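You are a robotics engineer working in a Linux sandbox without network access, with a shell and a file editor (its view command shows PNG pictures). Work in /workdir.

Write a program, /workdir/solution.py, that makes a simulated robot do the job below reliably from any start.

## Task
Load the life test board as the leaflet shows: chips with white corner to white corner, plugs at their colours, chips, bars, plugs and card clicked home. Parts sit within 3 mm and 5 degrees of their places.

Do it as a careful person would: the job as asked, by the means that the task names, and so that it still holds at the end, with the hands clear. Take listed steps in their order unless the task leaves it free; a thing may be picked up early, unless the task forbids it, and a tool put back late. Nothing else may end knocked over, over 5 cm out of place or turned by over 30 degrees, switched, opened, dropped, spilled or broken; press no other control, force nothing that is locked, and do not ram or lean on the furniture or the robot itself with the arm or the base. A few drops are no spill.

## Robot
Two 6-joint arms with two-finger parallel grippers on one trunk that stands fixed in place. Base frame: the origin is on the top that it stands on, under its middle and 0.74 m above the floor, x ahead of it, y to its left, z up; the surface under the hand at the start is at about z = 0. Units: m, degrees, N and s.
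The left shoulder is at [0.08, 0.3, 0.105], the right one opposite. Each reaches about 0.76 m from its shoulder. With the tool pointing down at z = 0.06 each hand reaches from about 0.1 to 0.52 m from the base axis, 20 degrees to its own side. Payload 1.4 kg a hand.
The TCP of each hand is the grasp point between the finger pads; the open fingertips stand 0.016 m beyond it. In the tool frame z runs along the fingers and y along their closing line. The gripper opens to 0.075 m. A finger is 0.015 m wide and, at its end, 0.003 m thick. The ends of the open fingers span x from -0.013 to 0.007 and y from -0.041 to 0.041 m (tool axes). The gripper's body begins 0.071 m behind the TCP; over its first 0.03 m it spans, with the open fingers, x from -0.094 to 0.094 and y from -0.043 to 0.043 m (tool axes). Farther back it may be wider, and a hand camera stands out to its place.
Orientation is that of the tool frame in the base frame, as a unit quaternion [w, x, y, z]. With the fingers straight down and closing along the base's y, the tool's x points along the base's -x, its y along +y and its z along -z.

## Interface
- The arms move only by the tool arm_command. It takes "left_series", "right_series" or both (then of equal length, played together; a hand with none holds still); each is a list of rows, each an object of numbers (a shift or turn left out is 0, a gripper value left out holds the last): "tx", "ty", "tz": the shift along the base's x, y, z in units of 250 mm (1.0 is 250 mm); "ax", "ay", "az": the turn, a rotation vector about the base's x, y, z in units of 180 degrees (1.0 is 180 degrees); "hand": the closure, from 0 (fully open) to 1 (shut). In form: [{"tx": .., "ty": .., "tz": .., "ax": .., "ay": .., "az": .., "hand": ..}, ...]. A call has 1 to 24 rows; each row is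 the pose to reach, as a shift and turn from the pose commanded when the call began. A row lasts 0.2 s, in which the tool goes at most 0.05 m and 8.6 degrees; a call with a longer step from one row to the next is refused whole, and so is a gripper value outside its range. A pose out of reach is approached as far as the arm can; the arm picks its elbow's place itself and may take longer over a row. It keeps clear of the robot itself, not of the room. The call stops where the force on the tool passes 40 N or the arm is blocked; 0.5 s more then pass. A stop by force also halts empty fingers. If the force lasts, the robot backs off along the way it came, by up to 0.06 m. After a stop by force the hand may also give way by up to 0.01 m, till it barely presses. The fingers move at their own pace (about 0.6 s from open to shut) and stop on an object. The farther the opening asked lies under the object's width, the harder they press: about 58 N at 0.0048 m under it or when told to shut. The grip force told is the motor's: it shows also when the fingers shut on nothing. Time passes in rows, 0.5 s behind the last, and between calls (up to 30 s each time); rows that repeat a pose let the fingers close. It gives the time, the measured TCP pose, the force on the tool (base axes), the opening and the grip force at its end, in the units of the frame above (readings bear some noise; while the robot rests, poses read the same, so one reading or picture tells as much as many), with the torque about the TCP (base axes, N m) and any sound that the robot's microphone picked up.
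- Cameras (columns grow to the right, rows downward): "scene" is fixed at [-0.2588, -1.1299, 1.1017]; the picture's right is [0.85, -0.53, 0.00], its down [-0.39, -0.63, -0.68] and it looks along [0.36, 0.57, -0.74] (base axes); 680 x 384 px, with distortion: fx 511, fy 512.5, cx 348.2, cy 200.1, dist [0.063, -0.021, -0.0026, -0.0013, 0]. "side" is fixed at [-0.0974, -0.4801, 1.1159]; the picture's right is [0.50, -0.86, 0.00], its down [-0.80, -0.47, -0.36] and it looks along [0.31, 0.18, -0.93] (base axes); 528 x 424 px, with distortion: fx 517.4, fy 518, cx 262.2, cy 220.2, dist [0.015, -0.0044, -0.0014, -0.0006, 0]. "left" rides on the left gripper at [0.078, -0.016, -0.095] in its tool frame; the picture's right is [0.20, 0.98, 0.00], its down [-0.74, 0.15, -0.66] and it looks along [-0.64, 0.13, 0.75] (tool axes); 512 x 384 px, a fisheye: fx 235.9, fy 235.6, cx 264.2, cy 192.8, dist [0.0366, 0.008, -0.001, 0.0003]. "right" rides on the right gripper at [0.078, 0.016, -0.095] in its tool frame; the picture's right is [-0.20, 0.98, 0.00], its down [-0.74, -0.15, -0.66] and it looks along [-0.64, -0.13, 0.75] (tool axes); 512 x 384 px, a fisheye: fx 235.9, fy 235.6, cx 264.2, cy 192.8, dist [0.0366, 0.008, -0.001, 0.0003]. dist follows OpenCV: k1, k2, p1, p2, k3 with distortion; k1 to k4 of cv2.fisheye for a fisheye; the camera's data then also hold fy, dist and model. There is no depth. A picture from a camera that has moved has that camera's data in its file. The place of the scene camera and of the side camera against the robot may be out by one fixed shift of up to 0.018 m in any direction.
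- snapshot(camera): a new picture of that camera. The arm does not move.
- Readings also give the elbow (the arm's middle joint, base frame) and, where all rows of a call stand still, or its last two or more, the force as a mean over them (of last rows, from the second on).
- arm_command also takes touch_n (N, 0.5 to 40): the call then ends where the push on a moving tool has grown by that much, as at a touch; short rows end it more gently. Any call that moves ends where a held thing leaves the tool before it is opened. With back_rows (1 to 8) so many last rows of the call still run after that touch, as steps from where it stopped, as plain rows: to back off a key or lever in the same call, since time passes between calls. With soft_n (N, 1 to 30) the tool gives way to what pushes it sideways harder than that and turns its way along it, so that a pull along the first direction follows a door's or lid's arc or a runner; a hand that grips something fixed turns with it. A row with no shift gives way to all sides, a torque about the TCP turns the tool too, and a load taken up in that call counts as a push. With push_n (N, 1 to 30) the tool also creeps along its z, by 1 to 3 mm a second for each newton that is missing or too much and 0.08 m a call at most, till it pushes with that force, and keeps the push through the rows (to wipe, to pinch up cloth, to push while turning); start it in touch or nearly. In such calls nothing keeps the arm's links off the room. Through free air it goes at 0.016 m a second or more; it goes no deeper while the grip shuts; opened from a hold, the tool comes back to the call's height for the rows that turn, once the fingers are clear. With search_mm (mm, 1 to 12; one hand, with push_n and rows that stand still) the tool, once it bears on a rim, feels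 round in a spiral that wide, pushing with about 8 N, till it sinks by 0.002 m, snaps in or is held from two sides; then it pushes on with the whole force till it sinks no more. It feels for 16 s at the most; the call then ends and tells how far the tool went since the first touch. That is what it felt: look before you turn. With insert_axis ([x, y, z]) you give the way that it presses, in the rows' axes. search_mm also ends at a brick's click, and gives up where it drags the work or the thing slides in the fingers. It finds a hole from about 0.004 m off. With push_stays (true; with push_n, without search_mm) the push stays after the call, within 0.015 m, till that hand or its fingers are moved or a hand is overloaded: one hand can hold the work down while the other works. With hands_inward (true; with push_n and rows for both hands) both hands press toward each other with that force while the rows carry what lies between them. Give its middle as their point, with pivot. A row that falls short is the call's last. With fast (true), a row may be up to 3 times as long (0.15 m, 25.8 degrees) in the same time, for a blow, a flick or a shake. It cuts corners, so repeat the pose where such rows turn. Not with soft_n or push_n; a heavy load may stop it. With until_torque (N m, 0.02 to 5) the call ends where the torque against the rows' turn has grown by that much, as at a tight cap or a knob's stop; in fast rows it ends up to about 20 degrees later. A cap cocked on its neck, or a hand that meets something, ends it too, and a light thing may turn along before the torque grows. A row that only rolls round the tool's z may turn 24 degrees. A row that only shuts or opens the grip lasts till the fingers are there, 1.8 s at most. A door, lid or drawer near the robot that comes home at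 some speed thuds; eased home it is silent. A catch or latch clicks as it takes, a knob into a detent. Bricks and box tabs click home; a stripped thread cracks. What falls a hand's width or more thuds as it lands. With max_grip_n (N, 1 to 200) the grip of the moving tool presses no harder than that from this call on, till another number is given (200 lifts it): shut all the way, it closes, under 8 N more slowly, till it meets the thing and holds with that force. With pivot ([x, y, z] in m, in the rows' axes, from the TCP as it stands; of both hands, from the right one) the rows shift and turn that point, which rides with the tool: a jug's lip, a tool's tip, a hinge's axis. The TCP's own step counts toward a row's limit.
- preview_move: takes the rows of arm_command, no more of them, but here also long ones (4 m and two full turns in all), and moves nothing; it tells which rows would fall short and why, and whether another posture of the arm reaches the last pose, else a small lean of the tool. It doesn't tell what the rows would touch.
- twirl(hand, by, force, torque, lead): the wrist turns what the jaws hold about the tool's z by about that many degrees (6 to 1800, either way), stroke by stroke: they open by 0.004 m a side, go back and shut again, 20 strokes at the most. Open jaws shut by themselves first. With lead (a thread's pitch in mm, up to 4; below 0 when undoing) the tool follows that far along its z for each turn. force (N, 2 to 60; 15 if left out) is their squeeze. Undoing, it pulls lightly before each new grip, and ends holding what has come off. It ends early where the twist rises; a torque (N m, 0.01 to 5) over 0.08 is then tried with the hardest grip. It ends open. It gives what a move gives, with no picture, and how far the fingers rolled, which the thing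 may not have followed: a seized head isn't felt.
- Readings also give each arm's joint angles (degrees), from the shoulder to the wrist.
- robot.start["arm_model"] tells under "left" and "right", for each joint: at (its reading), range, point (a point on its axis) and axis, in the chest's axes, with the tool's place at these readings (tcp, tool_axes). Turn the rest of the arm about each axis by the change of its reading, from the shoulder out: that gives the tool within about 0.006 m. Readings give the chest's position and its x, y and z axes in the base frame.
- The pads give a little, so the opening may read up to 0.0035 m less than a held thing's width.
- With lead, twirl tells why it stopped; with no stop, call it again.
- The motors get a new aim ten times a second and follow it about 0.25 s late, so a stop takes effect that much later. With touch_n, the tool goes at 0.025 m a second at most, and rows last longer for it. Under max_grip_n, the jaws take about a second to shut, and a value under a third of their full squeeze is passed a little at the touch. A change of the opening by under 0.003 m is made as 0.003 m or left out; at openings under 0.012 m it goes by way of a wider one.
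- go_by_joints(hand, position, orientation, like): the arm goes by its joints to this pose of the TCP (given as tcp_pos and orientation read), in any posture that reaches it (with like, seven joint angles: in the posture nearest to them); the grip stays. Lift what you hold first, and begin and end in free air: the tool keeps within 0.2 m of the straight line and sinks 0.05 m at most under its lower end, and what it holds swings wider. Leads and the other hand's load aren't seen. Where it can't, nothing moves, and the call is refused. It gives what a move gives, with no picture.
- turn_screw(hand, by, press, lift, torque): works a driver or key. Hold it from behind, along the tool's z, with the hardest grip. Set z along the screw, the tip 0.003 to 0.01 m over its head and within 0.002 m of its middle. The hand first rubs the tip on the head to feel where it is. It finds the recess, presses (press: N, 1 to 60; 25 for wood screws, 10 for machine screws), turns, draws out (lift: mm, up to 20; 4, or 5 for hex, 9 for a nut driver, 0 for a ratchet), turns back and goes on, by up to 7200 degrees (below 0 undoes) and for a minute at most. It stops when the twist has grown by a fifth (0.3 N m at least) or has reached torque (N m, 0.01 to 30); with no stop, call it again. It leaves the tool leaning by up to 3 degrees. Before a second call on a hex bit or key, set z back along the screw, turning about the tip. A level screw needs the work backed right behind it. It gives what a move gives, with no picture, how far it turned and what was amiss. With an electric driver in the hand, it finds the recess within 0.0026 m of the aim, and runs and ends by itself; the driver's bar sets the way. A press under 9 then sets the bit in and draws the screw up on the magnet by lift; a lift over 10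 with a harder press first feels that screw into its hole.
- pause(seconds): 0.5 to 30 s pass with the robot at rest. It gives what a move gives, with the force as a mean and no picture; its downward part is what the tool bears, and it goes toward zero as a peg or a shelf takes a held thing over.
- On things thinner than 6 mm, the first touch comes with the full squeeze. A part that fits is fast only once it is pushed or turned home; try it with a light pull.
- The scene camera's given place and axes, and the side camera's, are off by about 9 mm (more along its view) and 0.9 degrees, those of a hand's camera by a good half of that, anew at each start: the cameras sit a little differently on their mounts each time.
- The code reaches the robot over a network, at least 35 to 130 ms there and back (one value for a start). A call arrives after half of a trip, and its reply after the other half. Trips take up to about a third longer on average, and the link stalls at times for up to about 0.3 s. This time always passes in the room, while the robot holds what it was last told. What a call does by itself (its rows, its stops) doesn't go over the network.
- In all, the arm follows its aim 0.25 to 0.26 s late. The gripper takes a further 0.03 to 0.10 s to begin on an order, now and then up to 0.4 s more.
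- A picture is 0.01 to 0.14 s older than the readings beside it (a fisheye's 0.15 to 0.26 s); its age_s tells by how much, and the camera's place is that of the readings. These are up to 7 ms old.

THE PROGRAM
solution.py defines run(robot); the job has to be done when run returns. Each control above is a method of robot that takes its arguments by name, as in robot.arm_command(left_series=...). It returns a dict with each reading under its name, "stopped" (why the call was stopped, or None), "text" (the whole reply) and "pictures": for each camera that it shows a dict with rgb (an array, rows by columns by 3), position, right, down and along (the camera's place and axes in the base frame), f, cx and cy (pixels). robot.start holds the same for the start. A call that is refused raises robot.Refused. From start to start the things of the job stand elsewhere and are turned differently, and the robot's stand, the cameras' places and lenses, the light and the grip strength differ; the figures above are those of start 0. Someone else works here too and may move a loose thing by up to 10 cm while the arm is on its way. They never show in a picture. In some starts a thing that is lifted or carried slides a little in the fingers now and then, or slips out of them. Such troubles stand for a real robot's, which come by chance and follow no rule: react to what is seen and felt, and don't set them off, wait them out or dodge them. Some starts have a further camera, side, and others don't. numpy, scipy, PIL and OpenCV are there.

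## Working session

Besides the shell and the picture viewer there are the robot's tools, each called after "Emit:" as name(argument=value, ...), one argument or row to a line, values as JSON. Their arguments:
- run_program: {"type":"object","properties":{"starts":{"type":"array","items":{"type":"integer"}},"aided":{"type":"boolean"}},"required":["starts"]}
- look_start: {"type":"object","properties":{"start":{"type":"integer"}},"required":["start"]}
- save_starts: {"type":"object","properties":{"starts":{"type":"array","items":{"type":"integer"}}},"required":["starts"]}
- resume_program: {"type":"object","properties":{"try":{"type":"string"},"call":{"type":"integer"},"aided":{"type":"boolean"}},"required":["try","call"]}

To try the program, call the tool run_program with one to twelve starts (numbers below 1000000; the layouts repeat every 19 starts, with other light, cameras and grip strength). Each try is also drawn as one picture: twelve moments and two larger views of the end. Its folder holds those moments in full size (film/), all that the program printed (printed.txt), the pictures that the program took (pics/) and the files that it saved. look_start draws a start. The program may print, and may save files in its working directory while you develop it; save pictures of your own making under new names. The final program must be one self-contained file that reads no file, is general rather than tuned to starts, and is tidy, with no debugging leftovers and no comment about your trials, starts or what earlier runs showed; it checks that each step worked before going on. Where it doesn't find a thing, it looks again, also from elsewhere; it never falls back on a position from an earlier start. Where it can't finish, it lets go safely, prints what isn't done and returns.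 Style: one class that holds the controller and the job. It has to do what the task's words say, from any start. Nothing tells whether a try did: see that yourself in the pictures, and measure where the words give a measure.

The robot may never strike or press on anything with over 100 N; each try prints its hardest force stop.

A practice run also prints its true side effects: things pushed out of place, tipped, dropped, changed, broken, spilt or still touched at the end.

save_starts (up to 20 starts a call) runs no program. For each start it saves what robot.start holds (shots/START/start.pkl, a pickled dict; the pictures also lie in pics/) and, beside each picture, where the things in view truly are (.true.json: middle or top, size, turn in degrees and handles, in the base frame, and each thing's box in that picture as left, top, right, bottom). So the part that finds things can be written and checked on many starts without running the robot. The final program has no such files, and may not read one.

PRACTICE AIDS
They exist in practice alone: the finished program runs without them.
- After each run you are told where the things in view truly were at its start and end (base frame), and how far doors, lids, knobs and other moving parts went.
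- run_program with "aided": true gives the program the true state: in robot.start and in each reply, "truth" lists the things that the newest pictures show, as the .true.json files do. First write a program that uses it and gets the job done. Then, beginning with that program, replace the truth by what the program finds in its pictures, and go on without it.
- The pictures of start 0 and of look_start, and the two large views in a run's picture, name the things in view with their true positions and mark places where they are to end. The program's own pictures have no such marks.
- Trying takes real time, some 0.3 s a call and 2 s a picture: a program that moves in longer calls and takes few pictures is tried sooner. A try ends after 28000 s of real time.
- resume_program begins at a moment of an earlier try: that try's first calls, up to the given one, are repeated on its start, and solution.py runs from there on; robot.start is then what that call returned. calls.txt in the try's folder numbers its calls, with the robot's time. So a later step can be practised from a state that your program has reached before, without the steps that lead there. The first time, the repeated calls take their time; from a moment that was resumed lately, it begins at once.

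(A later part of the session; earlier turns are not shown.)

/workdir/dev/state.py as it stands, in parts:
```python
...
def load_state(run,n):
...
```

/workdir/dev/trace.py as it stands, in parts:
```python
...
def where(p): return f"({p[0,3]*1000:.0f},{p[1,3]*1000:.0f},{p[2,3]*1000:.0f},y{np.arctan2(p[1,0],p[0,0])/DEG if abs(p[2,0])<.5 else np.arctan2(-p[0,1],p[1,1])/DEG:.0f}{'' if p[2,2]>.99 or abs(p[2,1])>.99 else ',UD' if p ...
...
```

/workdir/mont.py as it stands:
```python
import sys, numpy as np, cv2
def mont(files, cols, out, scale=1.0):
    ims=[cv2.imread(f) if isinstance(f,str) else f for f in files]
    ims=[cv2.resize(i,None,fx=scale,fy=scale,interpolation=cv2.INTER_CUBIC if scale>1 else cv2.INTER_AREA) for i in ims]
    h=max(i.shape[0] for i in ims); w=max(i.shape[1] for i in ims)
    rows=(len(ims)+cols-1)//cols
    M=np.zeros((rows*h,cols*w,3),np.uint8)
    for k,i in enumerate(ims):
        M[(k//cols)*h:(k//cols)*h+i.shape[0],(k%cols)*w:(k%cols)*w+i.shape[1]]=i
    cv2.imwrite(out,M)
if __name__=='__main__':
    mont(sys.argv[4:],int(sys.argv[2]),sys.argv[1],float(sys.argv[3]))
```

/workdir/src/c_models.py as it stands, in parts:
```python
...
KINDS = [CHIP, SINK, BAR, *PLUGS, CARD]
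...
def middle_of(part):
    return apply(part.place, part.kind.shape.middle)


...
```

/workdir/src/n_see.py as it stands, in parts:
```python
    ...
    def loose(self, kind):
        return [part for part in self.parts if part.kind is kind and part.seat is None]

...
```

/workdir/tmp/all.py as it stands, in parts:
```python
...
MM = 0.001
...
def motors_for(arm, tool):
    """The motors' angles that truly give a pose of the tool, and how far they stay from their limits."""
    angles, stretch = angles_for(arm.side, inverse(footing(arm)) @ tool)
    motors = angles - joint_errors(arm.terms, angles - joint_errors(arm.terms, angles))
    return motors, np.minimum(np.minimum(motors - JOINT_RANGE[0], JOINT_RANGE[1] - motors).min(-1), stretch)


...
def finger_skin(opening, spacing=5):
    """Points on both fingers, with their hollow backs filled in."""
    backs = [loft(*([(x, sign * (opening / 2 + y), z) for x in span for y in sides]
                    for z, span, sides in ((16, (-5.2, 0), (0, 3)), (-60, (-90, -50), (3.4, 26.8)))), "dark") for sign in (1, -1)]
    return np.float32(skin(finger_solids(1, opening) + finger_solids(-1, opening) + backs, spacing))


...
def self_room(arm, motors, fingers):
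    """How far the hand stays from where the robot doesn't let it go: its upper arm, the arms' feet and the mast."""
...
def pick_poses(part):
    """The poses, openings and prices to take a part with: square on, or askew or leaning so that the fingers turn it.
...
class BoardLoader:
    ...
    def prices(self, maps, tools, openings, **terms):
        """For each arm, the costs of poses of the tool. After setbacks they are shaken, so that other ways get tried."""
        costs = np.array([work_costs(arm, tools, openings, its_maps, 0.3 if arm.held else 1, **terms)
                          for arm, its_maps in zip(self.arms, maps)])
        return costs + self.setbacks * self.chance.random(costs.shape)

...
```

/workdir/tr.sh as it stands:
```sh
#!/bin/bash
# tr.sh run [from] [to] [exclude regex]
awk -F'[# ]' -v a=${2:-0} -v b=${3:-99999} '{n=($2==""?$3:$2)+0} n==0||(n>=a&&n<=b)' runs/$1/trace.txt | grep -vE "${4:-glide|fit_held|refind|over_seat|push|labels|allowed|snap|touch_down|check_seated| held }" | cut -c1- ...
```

```bash
cd /workdir && python drops.py 039 260; grep -h CRASH runs/039*/trace.txt
```

```text
== 039_start190
#93 chip z50 -> ([220, -48, 17], -92.0, 0)  sv #151(217,37,12,y-92) >S OK 
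#336 heat sink z110 -> ([383, -183, 13], -11.0, 0)  sv #396(100,70,0,y66) >S OK 
#449 heat sink z58 -> ([351, -189, 13], 5.0, 0)  sv #510(352,-190,0,y6) >S OK 
#599 clamp bar z69 -> ([273, -631, 6], -94.0, 0)  sv #673(243,-775,0,y68) >S OK 
#797 white plug z85 -> ([257, -568, 7], 107.0, 90)  sv #870(246,-571,7,y107) >T #896(313,-105,7,y-90) >T #923(295,-105,0,y-60) regrip #930(315,-98,-15,y-77,LEAN)inf noshove sv #989(315,-98,-15,y-77,LEAN)inf noshove sv #1060(298,-90,7,y127,LEAN) gone sv #1126(286,-100,4,y119) >T #1152(365,-140,0,y120) >S OK 
#1215 yellow plug z60 -> ([178, -572, 17], -120.0, 90)  sv #1289(191,-578,7,y-121) regrip #1295(194,-578,7,y-120) regrip #1300(192,-580,7,y-120) noclose #1314(191,-580,7,y-121) gone #1318(172,-516,7,y38) >T #1343(111,-16,7,y150) >T #1373(155,35,0,y-30) >S OK 
#1441 red plug z41 -> ([152, -747, 7], 128.0, 90)  sv #1513(143,-756,7,y128) >T #1539(120,-490,0,y90) >S OK 
#1614 pattern card z55 -> ([324, -628, 5], -92.0, 87)  sv #1688(327,-655,3,y87,SIDE) regrip #1694(326,-654,3,y89,SIDE)inf shove #1705(377,-673,3,y117,SIDE) >T #1730(281,24,3,y-60,SIDE) >S noboard >T #1771(281,24,3,y-60,SIDE) >S stop sv #1846(359,-110,3,y-70,SIDE) >T #1872(281,24,3,y-60,SIDE) >S noboard >S noboard
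== 039_start195
#83 chip z51 -> ([195, -79, 17], 33.0, 0)  sv #147(312,1,12,y33) >S OK 
#332 heat sink z74 -> ([246, 31, 22], 136.0, 90)  sv #395(48,88,0,y29) >S OK 
#450 heat sink z48 -> ([165, 57, 46], 141.0, 180)  sv #495(165,58,26,y140,UD) >T #522(190,105,26,y-30,UD) >T #549(155,70,0,y-120) >S OK 
#635 clamp bar z144 -> ([543, 409, 14], 179.0, 13)  sv #698(540,509,0,y32) >S OK 
#857 white plug z57 -> ([507, 132, 7], -37.0, 90)  sv #920(500,122,7,y144) >T #946(111,156,7,y30) >T #970(260,70,0,y60) >S badhold >S noboard >T #1017(365,70,0,y-30) regrip #1022(365,68,7,y-30) >T #1047(69,149,7,y-120) >T #1071(155,0,0,y-150) >S OK 
#1135 yellow plug z48 -> ([482, 182, 7], 69.0, 90)  sv #1199(469,186,7,y68) >T #1225(435,158,7,y0) >T #1253(225,105,0,y90) >S OK 
#1327 red plug z32 -> ([584, 231, 7], -153.0, 90)  sv #1391(591,218,7,y-153) >T #1418(181,16,7,y30) >T #1446(330,70,0,y-150) >S OK 
#1510 pattern card z43 -> ([528, 457, 14], -113.0, 89)  sv #1573(503,471,13,y154,LEAN)inf shove #1585(512,491,3,y-29,SIDE)inf shove #1595(510,512,3,y-18,SIDE)inf shove #1605(553,559,3,y-38,SIDE)inf shove #1615(533,582,3,y-42,SIDE)inf shove #1625(562,606,3,y-56,SIDE)inf shove #1635(543,652,3,y-63,SIDE) noclose #164
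== 039_start196
#92 chip z66 -> ([136, 90, 14], -96.0, 17)  sv #165(175,187,12,y-118) >S OK 
#406 heat sink z68 -> ([363, 237, 30], -118.0, 22)  sv #478(359,236,17,y-118,LEAN) >S OK 
#538 heat sink z116 -> ([363, -294, 22], 39.0, 157)  sv #598(368,-299,33,y-141,LEAN)inf #598(313,226,0,y96) >S OK 
#752 clamp bar z125 -> None  sv #812(390,-215,0,y81) >S OK 
#1012 white plug z140 -> ([122, -42, 7], 145.0, 90)  sv 
#1084 yellow plug z52 -> ([255, 123, 14], -17.0, 30)  sv #1157(253,119,0,y163) regrip #1163(259,128,-2,y163,LEAN) >S OK 
#1239 red plug z44 -> ([269, -409, 7], -89.0, 90)  sv #1311(284,-410,7,y-89) >T #1336(311,-411,7,y-60) >T #1361(260,315,0,y180) >S OK 
#1585 pattern card z69 -> ([255, -243, 5], 22.0, 87)  sv #1645(263,-224,17,y-3,LEAN)inf shove 
== 039_start197
#93 chip z74 -> ([282, -54, 5], -96.0, 1)  sv #150(282,-55,12,y-96) >S OK 
#331 heat sink z101 -> None  sv #391(204,161,0,y64) >S stop sv #469(317,22,0,y74) gone #476(359,109,0,y73) >S OK 
#526 heat sink z93 -> ([303, -66, 13], 103.0, 180)  sv #586(304,-65,26,y103,UD) >T #613(120,0,26,y150,UD) >T #642(155,105,0,y-30) >S OK 
#729 clamp bar z122 -> ([271, -349, 66], -169.0, 90)  sv #800(362,-666,0,y2) >S OK 
#1221 white plug z39 -> ([124, -497, 7], 87.0, 90)  sv #1282(125,-497,4,y88) regrip #1288(111,-496,7,y87) >T #1313(164,-576,7,y-150) >T #1337(295,-595,0,y120) >S OK 
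#1406 yellow plug z78 -> ([188, -543, 7], 74.0, 90)  sv #1472(202,-547,7,y-106) >T #1499(260,-595,0,y120) >S OK 
#1568 red plug z42 -> ([297, -654, 7], -164.0, 90)  sv #1643(308,-674,7,y-165) >T #1669(346,-621,7,y-60) >T #1693(295,-595,0,y90) >S OK 
#1756 pattern card z73 -> ([438, -584, 5], 103.0, 87)  sv #1829(443,-609,3,y104,SIDE)inf shove #1841(452,-651,3,y99,SIDE)inf shove #1851(445,-636,3,y97,SIDE)inf shove #1861(440,-681,3,y94,SIDE) >T #1885(354,-581,3,y-150,SIDE) >S noboard >S noboard >T #1952(354,-581,3,y-150,SIDE) >S noboard >S noboard 
== 039_start200
#92 chip z90 -> ([220, 115, 12], -99.0, 28)  sv #164(184,29,12,y-90) >S OK 
#512 heat sink z122 -> ([235, -6, 22], 135.0, 90)  sv #572(389,-128,0,y114) >S OK 
#625 heat sink z37 -> ([313, 70, 13], 99.0, 0)  sv #679(311,71,0,y99) >S OK 
#835 clamp bar z69 -> ([273, -463, 6], -85.0, 0)  sv #908(273,-464,0,y95) >S OK 
#1033 white plug z31 -> ([94, -480, 7], -126.0, 90)  sv #1106(105,-488,7,y-126) >T #1132(241,-604,7,y-120) >T #1155(225,-595,0,y-60) >S OK 
#1235 yellow plug z52 -> ([167, -393, 13], -53.0, 89)  sv #1305(179,-384,7,y-52) regrip #1311(158,-400,-1,y-54,LEAN) regrip #1316(170,-401,-4,y-46,LEAN) noclose #1329(174,-386,3,y-49,LEAN) regrip #1333(183,-372,7,y-52) >T #1357(278,-490,7,y-90) >T #1380(225,-595,0,y120) >T #1405(260,-490,0,y-150) >S OK 
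#1480 red plug z38 -> ([126, -515, 7], -1.0, 90)  sv #1553(127,-501,7,y-1) >T #1580(120,-18,7,y180) >S OK 
#1648 pattern card z65 -> ([422, -381, 5], -18.0, 87)  sv #1720(451,-391,3,y161,SIDE) >T #1746(288,-490,3,y180,SIDE) gone sv #1822(289,-490,3,y180,SIDE) gone #1832(413,-1076,3,y123,SIDE)inf noshove sv #1900(289,-490,3,y180,SIDE) gone sv #1978(289,-490,3,y180,SIDE) gone 
== 039_start204
#92 chip z116 -> ([204, 245, 29], -178.0, 159)  sv #164(182,529,12,y-96) >S OK 
#930 heat sink z80 -> ([306, 337, 13], 161.0, 0)  sv #1002(-31,501,0,y80) >S OK 
#1056 heat sink z90 -> ([307, 335, 13], 161.0, 0)  sv #1128(306,336,0,y161) >S jam >S jam >T #1186(295,455,0,y60) >S OK 
#1492 clamp bar z128 -> ([189, -59, 6], -94.0, 0)  sv #1564(192,-262,0,y95) >S OK 
#1697 white plug z105 -> ([16, -129, 40], -31.0, 90)  sv #1754(7,-142,7,y149) >T #1782(181,-124,7,y30) >T #1810(330,210,0,y180) >S OK 
#1882 yellow plug z80 -> ([77, 134, 7], -7.0, 90)  sv #1945(74,119,7,y172) >T #1970(278,525,7,y-90) >T #1993(400,525,0,y30) >S OK 
#2069 red plug z99 -> ([48, -41, 7], 132.0, 90)  sv #2129(56,-32,7,y-48)inf noshove sv #2200(57,-33,7,y-48)inf noshove sv #2271(58,-33,7,y-48)inf noshove sv #2343(59,-33,7,y-49)inf noshove sv #2415(60,-34,7,y-49)inf noshove sv #2483(59,-34,7,y-49)inf noshove sv #2555(57,-33,7,y-46)inf noshove sv #2627(57,-3
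#2720 pattern card z68 -> ([245, -9, 15], 43.0, 89)  sv #2792(227,10,3,y-44,SIDE)inf shove gone #2799(225,13,18,y-47,LEAN) >T #2827(225,-77,3,y-90,SIDE) >S noenter >S noenter >S jam >S noenter >S noenter 
```

```bash
cd /workdir && python kk.py 039_start200:679:835 | cut -c1-1500; echo; python kk.py 039_start197:800:1221 | cut -c1-2500; echo; python kk.py 039_start196:598:752 | cut -c1-1500; echo; grep -n "survey" runs/039_start196/trace.txt | sed -n 6,7p | cut -c1-700; tail -12 runs/039_start204/trace.txt | cut -c1-200
```

```text
039_start200 sv #679he(311,71,0,y99) >S OK #715he(225,4,22,y-45,SIDE)inf shove #726he(237,-3,22,y-43,SIDE)inf shove #736he(243,-3,22,y-40,SIDE)inf shove #750he(255,13,22,y-36,SIDE)inf shove #760he(269,38,22,y-30,SIDE)inf shove #773he(266,68,22,y-22,SIDE)inf shove #783he(272,95,22,y-12,SIDE)inf shove #796he(285,93,22,y-22,SIDE)inf shove #806he(292,93,22,y-13,SIDE)inf shove #816cl(271,-473,0,y95) >S DROP

039_start197 sv #800cl(362,-666,0,y2) >S OK #836cl(252,-679,0,y8) >S OK #871cl(264,-366,52,y175,LEAN) regrip #875cl(264,-358,58,y172,LEAN) gone sv #952cl(271,-325,27,y5,SIDE)inf noshove sv #1024cl(280,-347,50,y-170,LEAN)inf noshove sv #1096cl(268,-347,56,y5,LEAN) >T #1124cl(120,-105,0,y60) regrip #1129cl(135,-94,8,y61,SIDE) >T #1159cl(120,-70,0,y30) regrip #1167cl(115,-69,8,y31,SIDE) >T #1196cl(155,70,0,y60) regrip #1203wh(34,-600,7,y173) >T DROP

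039_start196 sv #598he(368,-299,33,y-141,LEAN)inf #598he(313,226,0,y96) >S OK #641he(368,-299,33,y-141,LEAN)inf shove #655he(410,-311,26,y51,UD)inf shove #665he(410,-325,26,y57,UD)inf shove #675he(409,-341,26,y55,UD)inf shove #685he(405,-361,26,y59,UD)inf shove #695he(418,-353,26,y57,UD)inf shove #705he(416,-373,26,y58,UD)inf shove #715he(407,-394,26,y53,UD)inf shove #725he(439,-404,26,y56,UD)inf shove #735cl(229,-500,0,y97) >S DROP

550:#1065 t1736 survey board (240,-50,0,y-90) leaflet (553,33,0,y-88) chi(256,30,23,y-90)0.84 chi(256,-130,23,y-90)0.90 chi(256,-50,23,y-90)0.91 hea(256,30,32,y-90)0.79 hea(256,-50,32,y90)0.94 cla(256,30,58,y90)0.90 cla(256,-130,58,y90)0.96 cla(256,-50,58,y90)0.73 hea(442,-376,26,y69,UD)0.77 pat(321,-346,4,y109)0.14 whi(130,-31,7,y-35)0.67 yel(151,-113,7,y-95)0.71 red(261,-411,7,y-116)0.74
566:#1157 t1871 survey board (240,-50,0,y-90) leaflet (552,32,0,y-87) chi(256,30,23,y-90)0.84 chi(256,-130,23,y-90)0.90 chi(256,-50,23,y-90)0.91 hea(256,30,32,y-90)0.79 hea(256,-50,32,y90)0.94 cla(256,30,58,y90)0.90 cla(256,-130,58,y90)0.96 cla(256,-50,58,y90)0.73 hea(442,-376,26,y69,UD)0.77 pat(321,-346,4,y109)0.17 whi(130,-32,7,y-35)0.65 yel(253,119,0,y163)0.69 red(261,-410,7,y-116)0.74
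#3463 t4710 over_seat [3.4 4.5 13.1 -0.5 -1.9 0.3] m0.57
#3464 t4711 glide free off [-0.4 0.2 1.] rot [0.3 -0.5 0.2] F [-1.8, -2.0, -0.9]
#3465 t4712 glide free off [-0.2 -0.1 0.9] rot [-0.1 -0.2 -0.1] F [0.1, -0.3, 0.1]
#3466 t4714 glide touch off [-0.5 -0.7 -1.1] rot [-0. 0.2 0.1] F [-0.2, 0.2, -0.2]
#3468 t4715 fit_held [0.1 -0.3 -0.3 -0.2 0.3 1.] w42.8 m0.70
#3468 t4715 over_seat [6.4 3.3 -0.8 -0.4 -2. 0.3] m0.70
#3468 t4715 touch_down pattern RIM [6.8 3.3 -10.8 -0.4 -2. 0.3]
#3469 t4717 glide touch off [0.6 0.1 -0.1] rot [-0.1 0.2 0.] F [0.2, 1.0, -0.7]
#3469 TROUBLE Trouble("the part doesn't enter its seat") < load step insert enter
#3473 t4729 fit_held [1. 0.4 -1. 0.9 -0.1 1.1] w42.8 m0.51
 #3474 arm_command {'stopped': 'stopped in row 5 (right hand): the force on the tool passed its limit at 48 N (the readings are from after the stop); the commanded pose is now the measured one', 'stop
END cpu 1045 MB 444 missing [1, 1, 0, 0, 0, 1, 1]
```

```bash
cd /workdir && python kk.py 039_start196:840:1084 | cut -c1-1500; cat tmp/why.py; W=170 ./tr.sh 039_start197 1129 1170 "glide" | head -30
```

```text
039_start196 OK #851cl(270,-243,0,y90) >S OK #889cl(466,-314,0,y171) >S OK #927wh(79,-160,7,y30) reach #938wh(77,-162,7,y30) reach #942wh(77,-162,7,y30) reach #950wh(79,-161,7,y29) reach #961wh(78,-160,7,y30) reach #969wh(78,-159,7,y30) reach #979wh(78,-161,7,y29) reach #986wh(81,-161,7,y30) reach #996wh(77,-160,7,y30) >T DROP  sv #1065ye(151,-113,7,y-95) >T DROP
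exec(open('pre.py').read()); exec(open('dev/state.py').read())
ims=[]
for a in sys.argv[1:]:
    run,n,ki=a.split(':');J=load_state(run,int(n));p=J.loose(KINDS[int(ki)])[0];k=p.kind;J.setbacks=0
    maps=[J.maps(a,p) for a in J.arms]
    s,o,e=pick_poses(p);pk=np.isfinite(J.prices(maps,s,o)+e).any(1)
    g,final=J.ends(p,maps,k.grips,k.widths)
    print(a,k.name,(middle_of(p)/MM).round(),'picks',pk.sum(1),'final',np.isfinite(final).any(1).sum(1),'spots',len(J.free_places(p,[np.eye(4)],70))//12,'loose',[(q.kind.name[:2],(middle_of(q)/MM).round().astype(int).tolist(),round(q.score,2)) for q in J.parts if q.seat is None and (q.score<.65 or not is_level(q.place))])
    H=maps[0].tight;im=np.dstack([np.uint8(np.clip(H/.08,0,1)**.5*255)]*3);im[(J.ground==HOLDER)]=(255,0,0);im[(J.ground==STRAY)]=(0,0,255);im[(J.ground==UNSEEN)&(H==0)]=(40,70,40)
    im[cells(apply(p.place,k.skin))]=(0,255,255);cx,cy=cells(middle_of(p));im=np.pad(im,((90,90),(90,90),(0,0)))[cx:cx+180,cy:cy+180]
    ims.append(cv2.resize(im[::-1,::-1],None,fx=2,fy=2,interpolation=0))
cv2.imwrite('tmp/o.png',np.hstack(ims))
 labels [0. 0. 19.17 0. 17.66 0. 15.7 0. 0.] terms [-0.42 0.57 0.02 -0.49 -0.92 2.75 0.87 0. 0.55 -0.34 -1.87 -3.49 -3.98 0.06 -1.42] [0.23 0.75 0.28 4.51 0.45 5.44 0.4 0
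 labels [0. 0. 27.62 0. 25.42 0. 22.96 0. 0.] terms [-0.33 0.79 -0.04 -0.67 -0.84 2.71 0.75 0. 0.57 -0.34 -2.67 -3.34 -2.84 0.09 -1.46] [0.33 0.66 0.12 4.76 0.43 5.45 0.2
 labels [0. 0. 27.62 0. 25.42 0. 22.96 0. 0.] terms [-0.36 0.72 -0.04 -0.54 -0.86 2.73 0.79 0. 0.55 -0.34 -2.27 -3.33 -3.4 0.04 -1.45] [0.2 0.62 -0.08 4.98 0.42 5.42 0.18
 labels [0. 0. 27.62 0. 25.42 0. 22.96 0. 0.] terms [-0.35 0.71 -0.04 -0.51 -0.85 2.74 0.8 0. 0.55 -0.34 -2.1 -3.5 -3.54 0.04 -1.46] [0.27 0.63 -0.16 5.03 0.41 5.44 0.21 
 labels [0. 0. 27.62 0. 25.42 0. 22.96 0. 0.] terms [-0.37 0.69 -0.05 -0.49 -0.85 2.74 0.81 0. 0.56 -0.34 -1.98 -3.72 -3.62 0.04 -1.46] [0.35 0.74 -0.26 5.11 0.42 5.49 0.
 labels [0. 0. 27.62 0. 25.42 0. 22.96 0. 0.] terms [-0.32 0.81 -0.44 -0.24 -0.86 2.82 0.71 -0. 0.7 -0.41 -2.58 -3.51 -4.65 0.04 -1.49] [0.28 0.72 -0.16 5.03 0.44 5.49 0.
 labels [0. 0. 27.62 0. 25.42 0. 22.96 0. 0.] terms [-0.33 0.9 -0.58 -0.16 -0.87 2.81 0.65 0.01 0.68 -0.4 -2.87 -3.23 -4.99 -0. -1.51] [0.21 0.69 0.16 4.76 0.46 5.46 0.3 
 labels [0. 0. 27.62 0. 25.42 0. 22.96 0. 0.] terms [-0.3 0.91 -0.62 -0.15 -0.87 2.84 0.64 0.01 0.7 -0.36 -2.98 -3.26 -5.07 0. -1.51] [0.17 0.78 0.12 4.78 0.45 5.43 0.46 
 labels [0. 0. 27.62 0. 25.42 0. 22.96 0. 0.] terms [-0.32 0.97 -0.65 -0.16 -0.89 2.81 0.65 0.02 0.7 -0.37 -3.15 -3.19 -4.87 -0.01 -1.5] [0.19 0.73 0.21 4.69 0.44 5.44 0.
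#1129 t1668 plan clamp bar (135,-94,8,y61,SIDE) price 7.4 left skew0 open29 w11 tilt 7>52 to (119,-71,13,y60,LEAN) spot
#1136 t1693 refind moved 5.6 (132,-98,6,y62,SIDE) dz-1.5 0.92
#1140 t1700 refind moved 1.6 (132,-99,8,y61,SIDE) dz-0.1 0.93
#1147 t1706 fit_held [-0.9 -0.6 -0.1 -0.1 0.2 0.1] w10.3 m0.94
#1147 t1706 plan clamp bar (132,-99,8,y61,SIDE) price 5.3 left held w11 tilt 6>52 to (119,-71,13,y30,LEAN) spot
#1150 t1715 fit_held [-0.9 -0.5 -0.1 -0. 0.8 0.4] w10.3 m0.95
#1159 t1724 plan clamp bar (120,-70,0,y30) price 6.9 right skew0 open34 w16 tilt 14>14 to (255,-349,58,y-90) seat
#1166 t1746 refind moved 24.2 (115,-69,8,y31,SIDE) dz0.0 0.87
#1166 TROUBLE Trouble('the part needs another grip') < load step pick
#1167 t1751 plan clamp bar (115,-69,8,y31,SIDE) price 7.9 left skew0 open29 w11 tilt 7>52 to (120,68,13,y90,LEAN) spot
 labels [0. 0. 27.62 0. 25.42 0. 22.96 0. 0.] terms [-0.31 0.97 -0.68 -0.13 -0.89 2.82 0.66 0.02 0.68 -0.37 -3.1 -3.31 -4.97 -0.02 -1.5] [0.2 0.79 0.33 4.54 0.42 5.43 0.3
 labels [0. 0. 27.62 0. 25.42 0. 22.96 0. 0.] terms [-0.33 0.96 -0.74 -0.08 -0.91 2.82 0.66 0.02 0.7 -0.37 -3.09 -3.55 -5.21 -0.02 -1.47] [0.26 0.83 0.05 4.77 0.45 5.52 0
 labels [0. 0. 27.62 0. 25.42 0. 22.96 0. 0.] terms [-0.32 0.96 -0.79 -0.03 -0.91 2.82 0.67 0.02 0.66 -0.37 -2.99 -3.67 -5.4 -0. -1.46] [0.39 0.57 0.03 4.82 0.51 5.66 0.0
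 labels [0. 0. 27.62 0. 25.42 0. 22.96 0. 0.] terms [-0.31 0.94 -0.8 -0.02 -0.91 2.81 0.68 0.02 0.61 -0.36 -3.03 -3.58 -5.36 0.01 -1.44] [0.32 0.58 -0.34 5.15 0.47 5.54 0
END cpu 711 MB 577 missing [0, 0, 1, 0, 0, 0, 1]
```

```bash
cd /workdir && W=260 ./tr.sh 039_start196 927 1012 "glide|labels|END|TROUBLE" | head -50
```

```text
#927 t1511 plan white plug (79,-160,7,y30) price 28.2 left skew0 open38 w28 tilt 7>7 to (346,201,7,y-120) spot
#934 t1534 refind moved 2.9 (77,-162,5,y30) dz-1.5 0.85
 #935 arm_command {'left hand out of reach, approached as far as the arm can': "row 2 (row 2: the arm would meet the robot's body; short by 0.005 m and 0.0 degrees)"}
#938 t1539 plan white plug (77,-162,7,y30) price 33.6 left skew0 open38 w28 tilt 14>14 to (346,236,7,y-120) spot
 #939 arm_command {'left hand out of reach, approached as far as the arm can': "row 3 (row 3: the arm would meet the robot's body; short by 0.004 m and 0.0 degrees)"}
#942 t1546 plan white plug (77,-162,7,y30) price 36.3 left skew11 open40 w28 tilt 0>0 to (304,159,7,y-150) spot
#946 t1552 refind moved 2.2 (79,-161,6,y29) dz-1.1 0.85
 #947 arm_command {'left hand out of reach, approached as far as the arm can': "row 1 (row 1: the arm would meet the robot's body; short by 0.012 m and 1.0 degrees)"}
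#950 t1556 plan white plug (79,-161,7,y29) price 37.1 right skew11 open40 w28 tilt 0>0 to (330,-367,7,y0) spot
#957 t1581 refind moved 1.8 (78,-160,6,y30) dz-1.1 0.80
 #958 arm_command {'right hand out of reach, approached as far as the arm can': "row 1 (row 1: the arm would meet the robot's body; short by 0.005 m and 1.0 degrees)"}
 REFUSED go_by_joints it found no way there; nothing moved
#961 t1584 plan white plug (78,-160,7,y30) price 45.2 right skew0 open46 w28 tilt 0>0 to (346,-376,7,y-60) spot
#965 t1590 refind moved 1.8 (78,-159,6,y30) dz-1.2 0.84
 #966 arm_command {'right hand out of reach, approached as far as the arm can': "row 2 (row 2: the arm would meet the robot's body; short by 0.003 m and 1.0 degrees)"}
 REFUSED go_by_joints it found no way there; nothing moved
#969 t1594 plan white plug (78,-159,7,y30) price 43.6 left skew0 open38 w28 tilt 0>0 to (346,289,7,y-60) spot
#975 t1618 refind moved 3.4 (78,-161,5,y29) dz-1.8 0.82
 #976 arm_command {'left hand out of reach, approached as far as the arm can': "row 1 (row 1: the arm would meet the robot's body; short by 0.005 m and 1.0 degrees)"}
#979 t1622 plan white plug (78,-161,7,y29) price 52.1 left skew0 open38 w28 tilt 21>21 to (276,254,7,y-60) spot
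#982 t1627 refind moved 2.9 (81,-161,6,y30) dz-0.9 0.81
 #983 arm_command {'left hand out of reach, approached as far as the arm can': "row 1 (row 1: the arm would meet the robot's body; short by 0.011 m and 1.0 degrees)"}
 REFUSED go_by_joints it found no way there; nothing moved
#986 t1631 plan white plug (81,-161,7,y30) price 43.8 right skew0 open46 w28 tilt 7>7 to (382,-105,7,y90) spot
#992 t1654 refind moved 4.4 (77,-160,7,y30) dz0.2 0.82
 #993 arm_command {'right hand out of reach, approached as far as the arm can': "row 1 (row 1: the arm would meet the robot's body; short by 0.004 m and 1.0 degrees)"}
#996 t1658 plan white plug (77,-160,7,y30) price 52.3 right skew15 open43 w28 tilt 14>14 to (330,-367,7,y0) spot
#999 t1664 refind moved 1.8 (77,-160,6,y29) dz-0.7 0.84
#1003 t1667 refind moved 0.6 (77,-160,6,y30) dz-1.1 0.81
#1010 t1673 fit_held [-2.4 1.4 -0. 0.1 1.1 -0.8] w27.2 m0.94
#1010 t1673 plan white plug (77,-160,7,y30) price 32.7 right held w28 tilt 13>13 to (295,157,7,y180) spot
 #1012 arm_command {'heard': 'thud'}
#1012 DROP white plug (129,-44,140,y90,LEAN)
```

```bash
cd /workdir && for r in runs/03[3-7]*; do n=$(grep -c "TROUBLE.*out of reach" $r/trace.txt); [ $n -gt 0 ] && echo $r $(( ${r##*start} % 19 )) $n; done; cat tro.sh; ls tmp/*.py | wc -l; grep -l "self_room" tmp/*.py
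```

```text
runs/034_start147 14 1
runs/036_start158 6 4
runs/036_start164 12 1
#!/bin/bash
for d in runs/$1_*; do echo "$d: $(tail -1 $d/trace.txt)"; grep -h TROUBLE $d/trace.txt | sed -E 's/ TROUBLE Trouble\(.(.*).\) < load step/ \1 </' | cut -c1-80; done
104
tmp/all.py
tmp/e3.py
tmp/e4.py
tmp/e6.py
tmp/t16.py
tmp/t26.py
tmp/t27.py
tmp/u6.py
tmp/u7.py
tmp/w2.py
tmp/w4.py
tmp/w8.py
tmp/z5.py
```

```bash
cd /workdir && cat tmp/w8.py | head -40; echo ----; cat tmp/z5.py | head -30; echo ----; cat dev/state.py dev/calls.py; for r in runs/0[23]*; do s=${r##*start}; s=${s%%_*}; if [ $((s % 19)) -eq 6 ] && [ -f $r/trace.txt ]; then echo $r; grep -E "plan white" $r/trace.txt | head -6 | cut -c1-130; fi; done
```

```text
exec(open('pre.py').read());exec(open('dev/state.py').read())
for run in ('030_start100','030_start105'):
    C=calls(run)
    for n,(name,k,o) in list(enumerate(C))[1:]:
        if name=='arm_command' and "robot's body" in o['text']:
            J=load_state(run,n);J.reading=o;arm=J.arms['right_series' in k];arm.barred=[];q=J.motors(arm);f=finger_skin(round(J.opening(arm)),8)
            qt=angles_for(arm.side,J.tool(arm))[0]
            print(run,n,arm.side,q.round(),round(J.opening(arm)),'own read',(self_room(arm,np.array([q,q+arm.bias,qt,qt+arm.bias]),f)/MM).round(1),(J.tool(arm)[:3,3]/MM).round(),J.motors(J.arms[arm is J.arms[0]]).round(),arm.terms[[3,4,5,10,11]].round(1),re.search(r'\(row.*?\)',o['text'])[0][-32:])
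----
exec(open('pre.py').read()); exec(open('dev/state.py').read())
for run,n in (('034_start147',713),('034_start148',909)):
    J,arm,v=view_at(run,n);tool=J.tool(arm);motors=J.motors(arm);point=(tool@inverse(arm.held.grip))[:3,3]
    print(motors.round(),point,arm.held.width,tw(tool))
    Jc=jacobian(arm.side,motors,shift(*apply(inverse(tool),point)))[:3]
    for F in (10,18,25,31,36):
        row=[]
        for sx,sy in ((0,0),(.05,0),(.1,0),(.15,0),(.2,0),(0,.1),(0,-.1),(0,.2)):
            aim=motors+F*np.array([sx,sy,-1])@Jc/DEG/JOINT_STIFFNESS+arm.bias
            row.append(self_room(arm,aim[None],finger_skin(round(J.opening(arm))))[0]/MM)
            if sx==sy==0: t=tw(tool_at(arm.side,aim))[:3],aim.round()
        print(F,np.round(row),*t)
----
import pickle,zlib,io
def _ids(): return {id(k):i for i,k in enumerate(KINDS)}
def dump_state(J):
    f=io.BytesIO();p=pickle.Pickler(f);ids=_ids();p.persistent_id=lambda o:ids.get(id(o))
    d={k:v for k,v in J.__dict__.items() if k not in('robot',)}
    d['reading']={k:v for k,v in d['reading'].items() if k!='pictures'}
    p.dump(d);return zlib.compress(f.getvalue(),1)
def load_state(run,n):
    f=open(f'/workdir/runs/{run}/states.pkl','rb');best=None
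    try:
        while 1:
            k,b=pickle.load(f)
            if k<=n: best=(k,b)
    except EOFError: pass
    u=pickle.Unpickler(io.BytesIO(zlib.decompress(best[1])));u.persistent_load=lambda i:KINDS[i]
    J=BoardLoader.__new__(BoardLoader);J.__dict__.update(u.load());J.n=best[0];return J
sys.path.insert(0,'/workdir/dev')
from calls import calls
_C={}
def view_at(run,n,J=None):
    if run not in _C: _C.clear();_C[run]=calls(run)
    C=_C[run];J=J or load_state(run,n)
    while C[n][0]!='snapshot': n-=1
    J.reading=C[n-1][2];side=C[n][1]['camera'];arm=J.arms[side=='right']
    return J,arm,J.view_of(C[n][2]['pictures'][side],arm)
def tw(m): t=to_twist(m);return np.r_[t[:3]/MM,t[3:]/DEG].round(1)
def crop(im,uv,sc,w=70,h=None):
    h=h or w;u,v=(int(t) for t in uv);P=np.pad(im,((h*sc,h*sc),(w*sc,w*sc),(0,0)));return P[v*sc:(v+2*h)*sc,u*sc:(u+2*w)*sc]
import pickle
def calls(d):
    f=open(f'runs/{d}/calls.pkl','rb');out=[]
    try:
        while 1: out.append(pickle.load(f))
    except EOFError: return out
runs/036_start158
#535 t648 plan white plug (79,-161,7,y30) price 29.4 left skew0 open38 w28 tilt 7>7 to (342,322,7,y-60) spot
#546 t676 plan white plug (76,-161,7,y29) price 33.6 left skew11 open40 w28 tilt 0>0 to (342,168,7,y-121) spot
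#554 t686 plan white plug (77,-161,7,y30) price 35.6 left skew0 open38 w28 tilt 14>14 to (342,203,7,y-120) spot
#558 t694 plan white plug (77,-161,7,y30) price 43.9 left skew0 open38 w28 tilt 0>0 to (307,273,7,y-120) spot
#561 t700 plan white plug (77,-161,7,y30) price 48.4 right skew11 open40 w28 tilt 0>0 to (302,-338,7,y-30) spot
#579 t736 plan white plug (79,-160,7,y29) price 26.3 right held w28 tilt 6>6 to (295,161,7,y179) spot
runs/038_start177
#738 t909 plan white plug (79,-160,7,y29) price inf left
#749 t929 plan white plug (54,-133,7,y31) price inf left
#763 t967 plan white plug (42,-112,7,y24) price inf left
#773 t985 plan white plug (16,-126,7,y26) price inf left
#783 t1004 plan white plug (-27,-140,7,y11) price inf left
#796 t1058 plan white plug (-1,-131,7,y-10) price inf left
runs/039_start196
#927 t1511 plan white plug (79,-160,7,y30) price 28.2 left skew0 open38 w28 tilt 7>7 to (346,201,7,y-120) spot
#938 t1539 plan white plug (77,-162,7,y30) price 33.6 left skew0 open38 w28 tilt 14>14 to (346,236,7,y-120) spot
#942 t1546 plan white plug (77,-162,7,y30) price 36.3 left skew11 open40 w28 tilt 0>0 to (304,159,7,y-150) spot
#950 t1556 plan white plug (79,-161,7,y29) price 37.1 right skew11 open40 w28 tilt 0>0 to (330,-367,7,y0) spot
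#961 t1584 plan white plug (78,-160,7,y30) price 45.2 right skew0 open46 w28 tilt 0>0 to (346,-376,7,y-60) spot
#969 t1594 plan white plug (78,-159,7,y30) price 43.6 left skew0 open38 w28 tilt 0>0 to (346,289,7,y-60) spot
```

```bash
cd /workdir && cat > tmp/a1.py <<'EOF'
exec(open('pre.py').read()); exec(open('dev/state.py').read())
for run,n in (('039_start196',927),('036_start158',535),('038_start177',738)):
    J=load_state(run,n);J.setbacks=0;p=J.loose(KINDS[3])[0];k=p.kind
    for label in ('all','no yellow'):
        if label=='no yellow': J.parts=[q for q in J.parts if q.kind is not KINDS[4]]
        maps=[J.maps(a,p) for a in J.arms]
        s,o,e=pick_poses(p);P=J.prices(maps,s,o)+e
        print(run,label,(middle_of(p)/MM).round(),[a.terms[10:13].round(1) for a in J.arms])
        for side in (0,1):
            for w in (14,26,28):
                Q=np.where(k.widths==w,P[side],np.inf);v,g=np.unravel_index(Q.argmin(),Q.shape)
                if np.isfinite(Q.min()):
                    arm=J.arms[side];q=motors_for(arm,s[v,g])[0]
                    print('  ',arm.side,w,round(Q.min(),1),'n',np.isfinite(Q).sum(),'open',o[v,g],q.round(),'own',(self_room(arm,q[None],finger_skin(round(o[v,g]),12))/MM).round(1))
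EOF
python tmp/a1.py; python tmp/why.py 039_start196:927:3 038_start177:738:3; ls runs/039_start196/film | head -20
```

```text
039_start196 all [  86. -172.    7.] [array([ 0.4, -4.1, -1.5]), array([-7.9,  0.1, -0.2])]
   left 26 27.2 n 17 open 49.0 [-85.  25. 101.  18.  96.   3.] own [9.8]
   left 28 11.3 n 14 open 38.0 [ -79.   41.   73.   63.  100. -109.] own [2.9]
   right 26 29.2 n 12 open 49.0 [ 81.   5. 131.  66.  94.  -7.] own [5.8]
   right 28 13.1 n 18 open 40.0 [ 73. -11. 140.  61.  98.  45.] own [1.7]
039_start196 no yellow [  86. -172.    7.] [array([ 0.4, -4.1, -1.5]), array([-7.9,  0.1, -0.2])]
   left 26 27.2 n 17 open 49.0 [-85.  25. 101.  18.  96.   3.] own [9.8]
   left 28 11.3 n 14 open 38.0 [ -79.   41.   73.   63.  100. -109.] own [2.9]
   right 26 29.2 n 12 open 49.0 [ 81.   5. 131.  66.  94.  -7.] own [5.8]
   right 28 13.1 n 18 open 40.0 [ 73. -11. 140.  61.  98.  45.] own [1.7]
036_start158 all [  86. -173.    7.] [array([-0.4, -2.8, -0.6]), array([-8., -1., -1.])]
   left 26 34.0 n 18 open 49.0 [-85.  24. 101.  19.  96.   3.] own [11.9]
   left 28 12.5 n 12 open 38.0 [ -78.   41.   73.   63.  100. -109.] own [2.3]
   right 26 30.7 n 11 open 49.0 [ 81.   5. 131.  66.  94.  -7.] own [4.3]
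   right 28 14.5 n 15 open 40.0 [ 73. -11. 140.  61.  98.  45.] own [1.1]
036_start158 no yellow [  86. -173.    7.] [array([-0.4, -2.8, -0.6]), array([-8., -1., -1.])]
   left 26 34.0 n 18 open 49.0 [-85.  24. 101.  19.  96.   3.] own [11.9]
   left 28 12.5 n 12 open 38.0 [ -78.   41.   73.   63.  100. -109.] own [2.3]
   right 26 30.7 n 11 open 49.0 [ 81.   5. 131.  66.  94.  -7.] own [4.3]
   right 28 14.5 n 15 open 40.0 [ 73. -11. 140.  61.  98.  45.] own [1.1]
038_start177 all [  86. -172.    7.] [array([ 0.6, -3.7,  0. ]), array([-7.8,  0.1, -0.3])]
   left 26 27.1 n 18 open 49.0 [-85.  25. 101.  19.  96.   3.] own [9.9]
   left 28 11.7 n 14 open 38.0 [ -78.   41.   73.   63.  100. -109.] own [2.6]
   right 26 28.5 n 13 open 49.0 [ 80.   5. 131.  66.  93.  -7.] own [6.4]
   right 28 13.9 n 19 open 40.0 [ 73. -11. 140.  61.  98.  45.] own [1.4]
038_start177 no yellow [  86. -172.    7.] [array([ 0.6, -3.7,  0. ]), array([-7.8,  0.1, -0.3])]
   left 26 27.1 n 18 open 49.0 [-85.  25. 101.  19.  96.   3.] own [9.9]
   left 28 11.7 n 14 open 38.0 [ -78.   41.   73.   63.  100. -109.] own [2.6]
   right 26 28.5 n 13 open 49.0 [ 80.   5. 131.  66.  93.  -7.] own [6.4]
   right 28 13.9 n 19 open 40.0 [ 73. -11. 140.  61.  98.  45.] own [1.4]
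039_start196:927:3 white plug [  86. -172.    7.] picks [16  9] final [106 120] spots 37 loose [('pa', [297, -313, 32], 0.53)]
038_start177:738:3 white plug [  86. -172.    7.] picks [16  9] final [106 118] spots 1 loose [('he', [318, 142, 52], 0.66), ('wh', [86, -172, 7], 0.6)]
00_0s.png
01_68s.png
02_125s.png
03_255s.png
04_508s.png
05_751s.png
06_940s.png
07_1340s.png
08_1741s.png
09_2105s.png
10_2333s.png
11_2605s.png
```

View /workdir/runs/039_start196/film/00_0s.png

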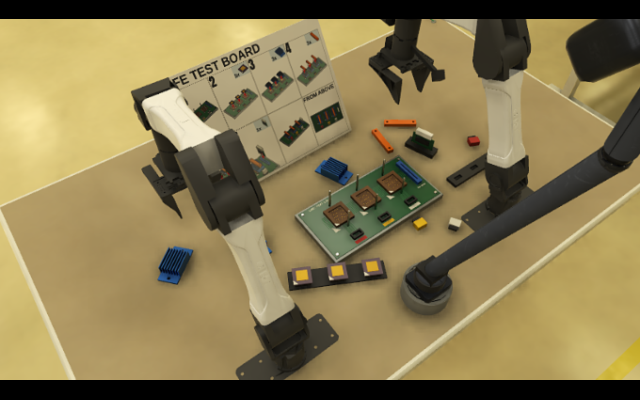

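```bash
cd /workdir && for f in u6 u7 w2 w4; do echo "== $f"; head -c 1500 tmp/$f.py; done; ls -la tmp/*.pkl tmp/*.np* 2>/dev/null | head -20; ls dev
```

```text
== u6
exec(open('pre.py').read());exec(open('dev/state.py').read())
run=sys.argv[1];C=calls(run)
for n in range(1,len(C)):
    if C[n][0]=='arm_command' and isinstance(C[n][2],dict) and "robot's body" in C[n][2]['text']:
        J=load_state(run,n);J.reading=C[n][2];side='left' if 'left_series' in C[n][1] else 'right';arm=J.arms[side=='right'];other=J.arms[side=='left']
        m=J.motors(arm);T=J.read_tool(arm);P=apply(T,np.r_[HAND_BULK,finger_skin(40)]);W=apply(links(side,m)[1],WRIST_BULK)
        k=np.linalg.norm(P[:,:2],axis=1).argmin();ko=np.linalg.norm(P[:,:2]-SHOULDERS[other.side][:2],axis=1).argmin()
        print(n,side,m.round(),(T[:3,3]/MM).round(),'own',(self_room(arm,m[None])[0]/MM).round(),'mast',(P[k]/MM).round(),'wrist',(W[np.linalg.norm(W[:,:2],axis=1).argmin()]/MM).round(),'otherfoot',round(np.linalg.norm(P[ko,:2]-SHOULDERS[other.side][:2])/MM),re.search(r'row \d+:.*',C[n][2]['text'])[0][:7],re.search(r'short by.*',C[n][2]['text'])[0][9:30],len(C[n][1][side+'_series']))
== u7
exec(open('pre.py').read());exec(open('dev/state.py').read())
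J=load_state('018_start22',373);t=time.time();arm=J.holder();a,g=J.args
reach=np.r_[finger_skin(25),apply(inverse(arm.held.grip),arm.held.kind.skin)]
maps=J.maps(arm,arm.held,parked=False)
for m in (J.motors(arm),g):
  for h in (0,.02,.04,.07,.1):
    T=shift(z=h)@true_tool(arm,m[None]);mm,sp=motors_for(arm,T);e,w,_=links(arm.side,mm)
    print(mm.round(),sp.round(),T[0,:3,3],[round(x[0]/MM) for x in (clearance(T,reach,maps.tight),clearance(T,HAND_BULK,maps.tight),clearance(w,WRIST_BULK,maps.wide),clearance(e,FOREARM_BULK,maps.wide),self_room(arm,mm))])
print(np.round(arm.barred))
t=time.time();print(route(arm,J.motors(arm),g,reach,maps).round(),time.time()-t)
== w2
__name__='x';exec(open('tmp/t15.py').read())
def margins(arm,tools,op,maps):
    motors,spare=motors_for(arm,tools);sp2=motors_for(arm,shift(z=.035)@tools)[1]
    el,wr,_=footing(arm)@np.array(links(arm.side,motors))
    return dict(spare=spare,sp35=sp2,own=self_room(arm,motors)/MM,hand=clearance(tools,HAND_BULK,maps.near)/MM,handT=clearance(tools,HAND_BULK,maps.tight)/MM,wrist=clearance(wr,WRIST_BULK,maps.wide)/MM,fore=clearance(el,FOREARM_BULK,maps.wide)/MM,
      fing=np.array([clearance(t[None],finger_skin(round(o)),maps.tight)[0] for t,o in zip(tools,op)])/MM),motors
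J=world(15)
for k in KINDS[:5]:
    for p,seat in zip([p for p in J.parts if p.kind is k],k.seats if 'plug' not in k.name else J.free_seats(k)): p.seat=seat;p.place=J.board@seat
k=PLUGS[2];part=J.loose(k)[0];seat=J.free_seats(k)[0];print(tw(J.board@seat))
tools=J.board@seat@k.grips
for arm in J.arms:
    M,motors=margins(arm,tools,k.widths+8,J.maps(arm,part))
    worst=np.min([M['spare']*2,M['own'],M['hand'],M['wrist'],M['fore'],M['fing']],0)
    worst[(tools[:,2,2]>-.3)|(k.widths!=14)|(apply(k.grips,np.array([0,0,.016]))[:,2]<.019)]=-999
    for i in np.argsort(-worst)[:8]: print(arm.side,'w',k.widths[i],'tilt',tilt(tools[i]),'tipz %.0f'%(apply(k.grips[i],np.array([0,0,.016]))[2]/MM),{a:round(b[i],1) for a,b in M.items()},motors[i].round())
== w4
__name__='x';exec(open('tmp/t15.py').read())
def margins(arm,tools,op,maps,lift=.035):
    motors,spare=motors_for(arm,tools);m2,sp2=motors_for(arm,shift(z=lift)@tools)
    el,wr,_=footing(arm)@np.array(links(arm.side,motors))
    return dict(spare=spare,spH=sp2,own=np.array([self_room(arm,m[None],finger_skin(round(o),12))[0] for m,o in zip(motors,op)])/MM,ownH=np.array([self_room(arm,m[None],finger_skin(round(o),12))[0] for m,o in zip(m2,op)])/MM,hand=clearance(tools,HAND_BULK,maps.near)/MM,wrist=clearance(wr,WRIST_BULK,maps.wide)/MM,fore=clearance(el,FOREARM_BULK,maps.wide)/MM,
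      fing=np.array([clearance(t[None],finger_skin(round(o)),maps.tight)[0] for t,o in zip(tools,op)])/MM),motors
def fill(J,n):
    for k in KINDS[:n]:
        for p,seat in zip([p for p in J.parts if p.kind is k],k.seats if 'plug' not in k.name else J.free_seats(k)): p.seat=seat;p.place=J.board@seat
def show(J,part,tools,op,widths,lift=.035,top=2,tag=None):
    for arm in J.arms:
        ok=(tools[:,2,2]<-.5)&(motors_for(arm,tools)[1]>-4)
        if not ok.any(): continue
        M,motors=margins(arm,tools[ok],op[ok],J.maps(arm,part),lift)
        worst=np.min([M['spare']*2,M['spH']*2+2,M["own"]+3,M["ownH"]+3,M['hand'],M['wrist'],M['fore'],np.where(M['fing']>1,99,M['fing']-5)],0)
        for i in np.argsort(-worst)[:top]: print(' ',arm.side[0],'w%d'%widths[ok][i],'t%d'%tilt(tools[ok][i]),'' if tag is None else tag[ok][i],' '.join(f'{a}{b[i]:.0f}' for a,b in M.items()),motors[i].round().astype(int).-rw-r--r-- 1 agent agent     73059 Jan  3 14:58 tmp/D.pkl
-rw-r--r-- 1 agent agent    155094 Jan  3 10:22 tmp/arm12.pkl
-rw-r--r-- 1 agent agent    155094 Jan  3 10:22 tmp/arm31.pkl
-rw-r--r-- 1 agent agent    155094 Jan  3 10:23 tmp/arm50.pkl
-rw-r--r-- 1 agent agent    107841 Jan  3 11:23 tmp/bound.pkl
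-rw-r--r-- 1 agent agent   2055404 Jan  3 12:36 tmp/bound2.pkl
-rw-r--r-- 1 agent agent       584 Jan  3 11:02 tmp/cal19.pkl
-rw-r--r-- 1 agent agent       584 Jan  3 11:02 tmp/cal20.pkl
-rw-r--r-- 1 agent agent       584 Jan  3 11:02 tmp/cal21.pkl
-rw-r--r-- 1 agent agent       584 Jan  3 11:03 tmp/cal22.pkl
-rw-r--r-- 1 agent agent       584 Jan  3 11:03 tmp/cal23.pkl
-rw-r--r-- 1 agent agent       584 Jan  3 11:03 tmp/cal24.pkl
-rw-r--r-- 1 agent agent       584 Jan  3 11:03 tmp/cal25.pkl
-rw-r--r-- 1 agent agent       584 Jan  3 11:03 tmp/cal26.pkl
-rw-r--r-- 1 agent agent       584 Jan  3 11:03 tmp/cal27.pkl
-rw-r--r-- 1 agent agent       584 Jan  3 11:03 tmp/cal28.pkl
-rw-r--r-- 1 agent agent     47433 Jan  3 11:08 tmp/finds19.pkl
-rw-r--r-- 1 agent agent     50793 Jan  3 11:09 tmp/finds21.pkl
-rw-r--r-- 1 agent agent     51347 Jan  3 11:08 tmp/finds24.pkl
-rw-r--r-- 1 agent agent     52358 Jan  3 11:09 tmp/finds25.pkl
ba.py
calls.py
cam0.py
crop.py
crude.py
drop.py
e10.py
e11.py
e2.py
e3.py
e4.py
e5.py
e6.py
e7.py
e8.py
e9.py
ed.py
kin.py
lib0.py
models.py
off.py
probe2.py
probe3.py
probe4.py
probe5.py
probe6.py
show.py
state.py
trace.py
```

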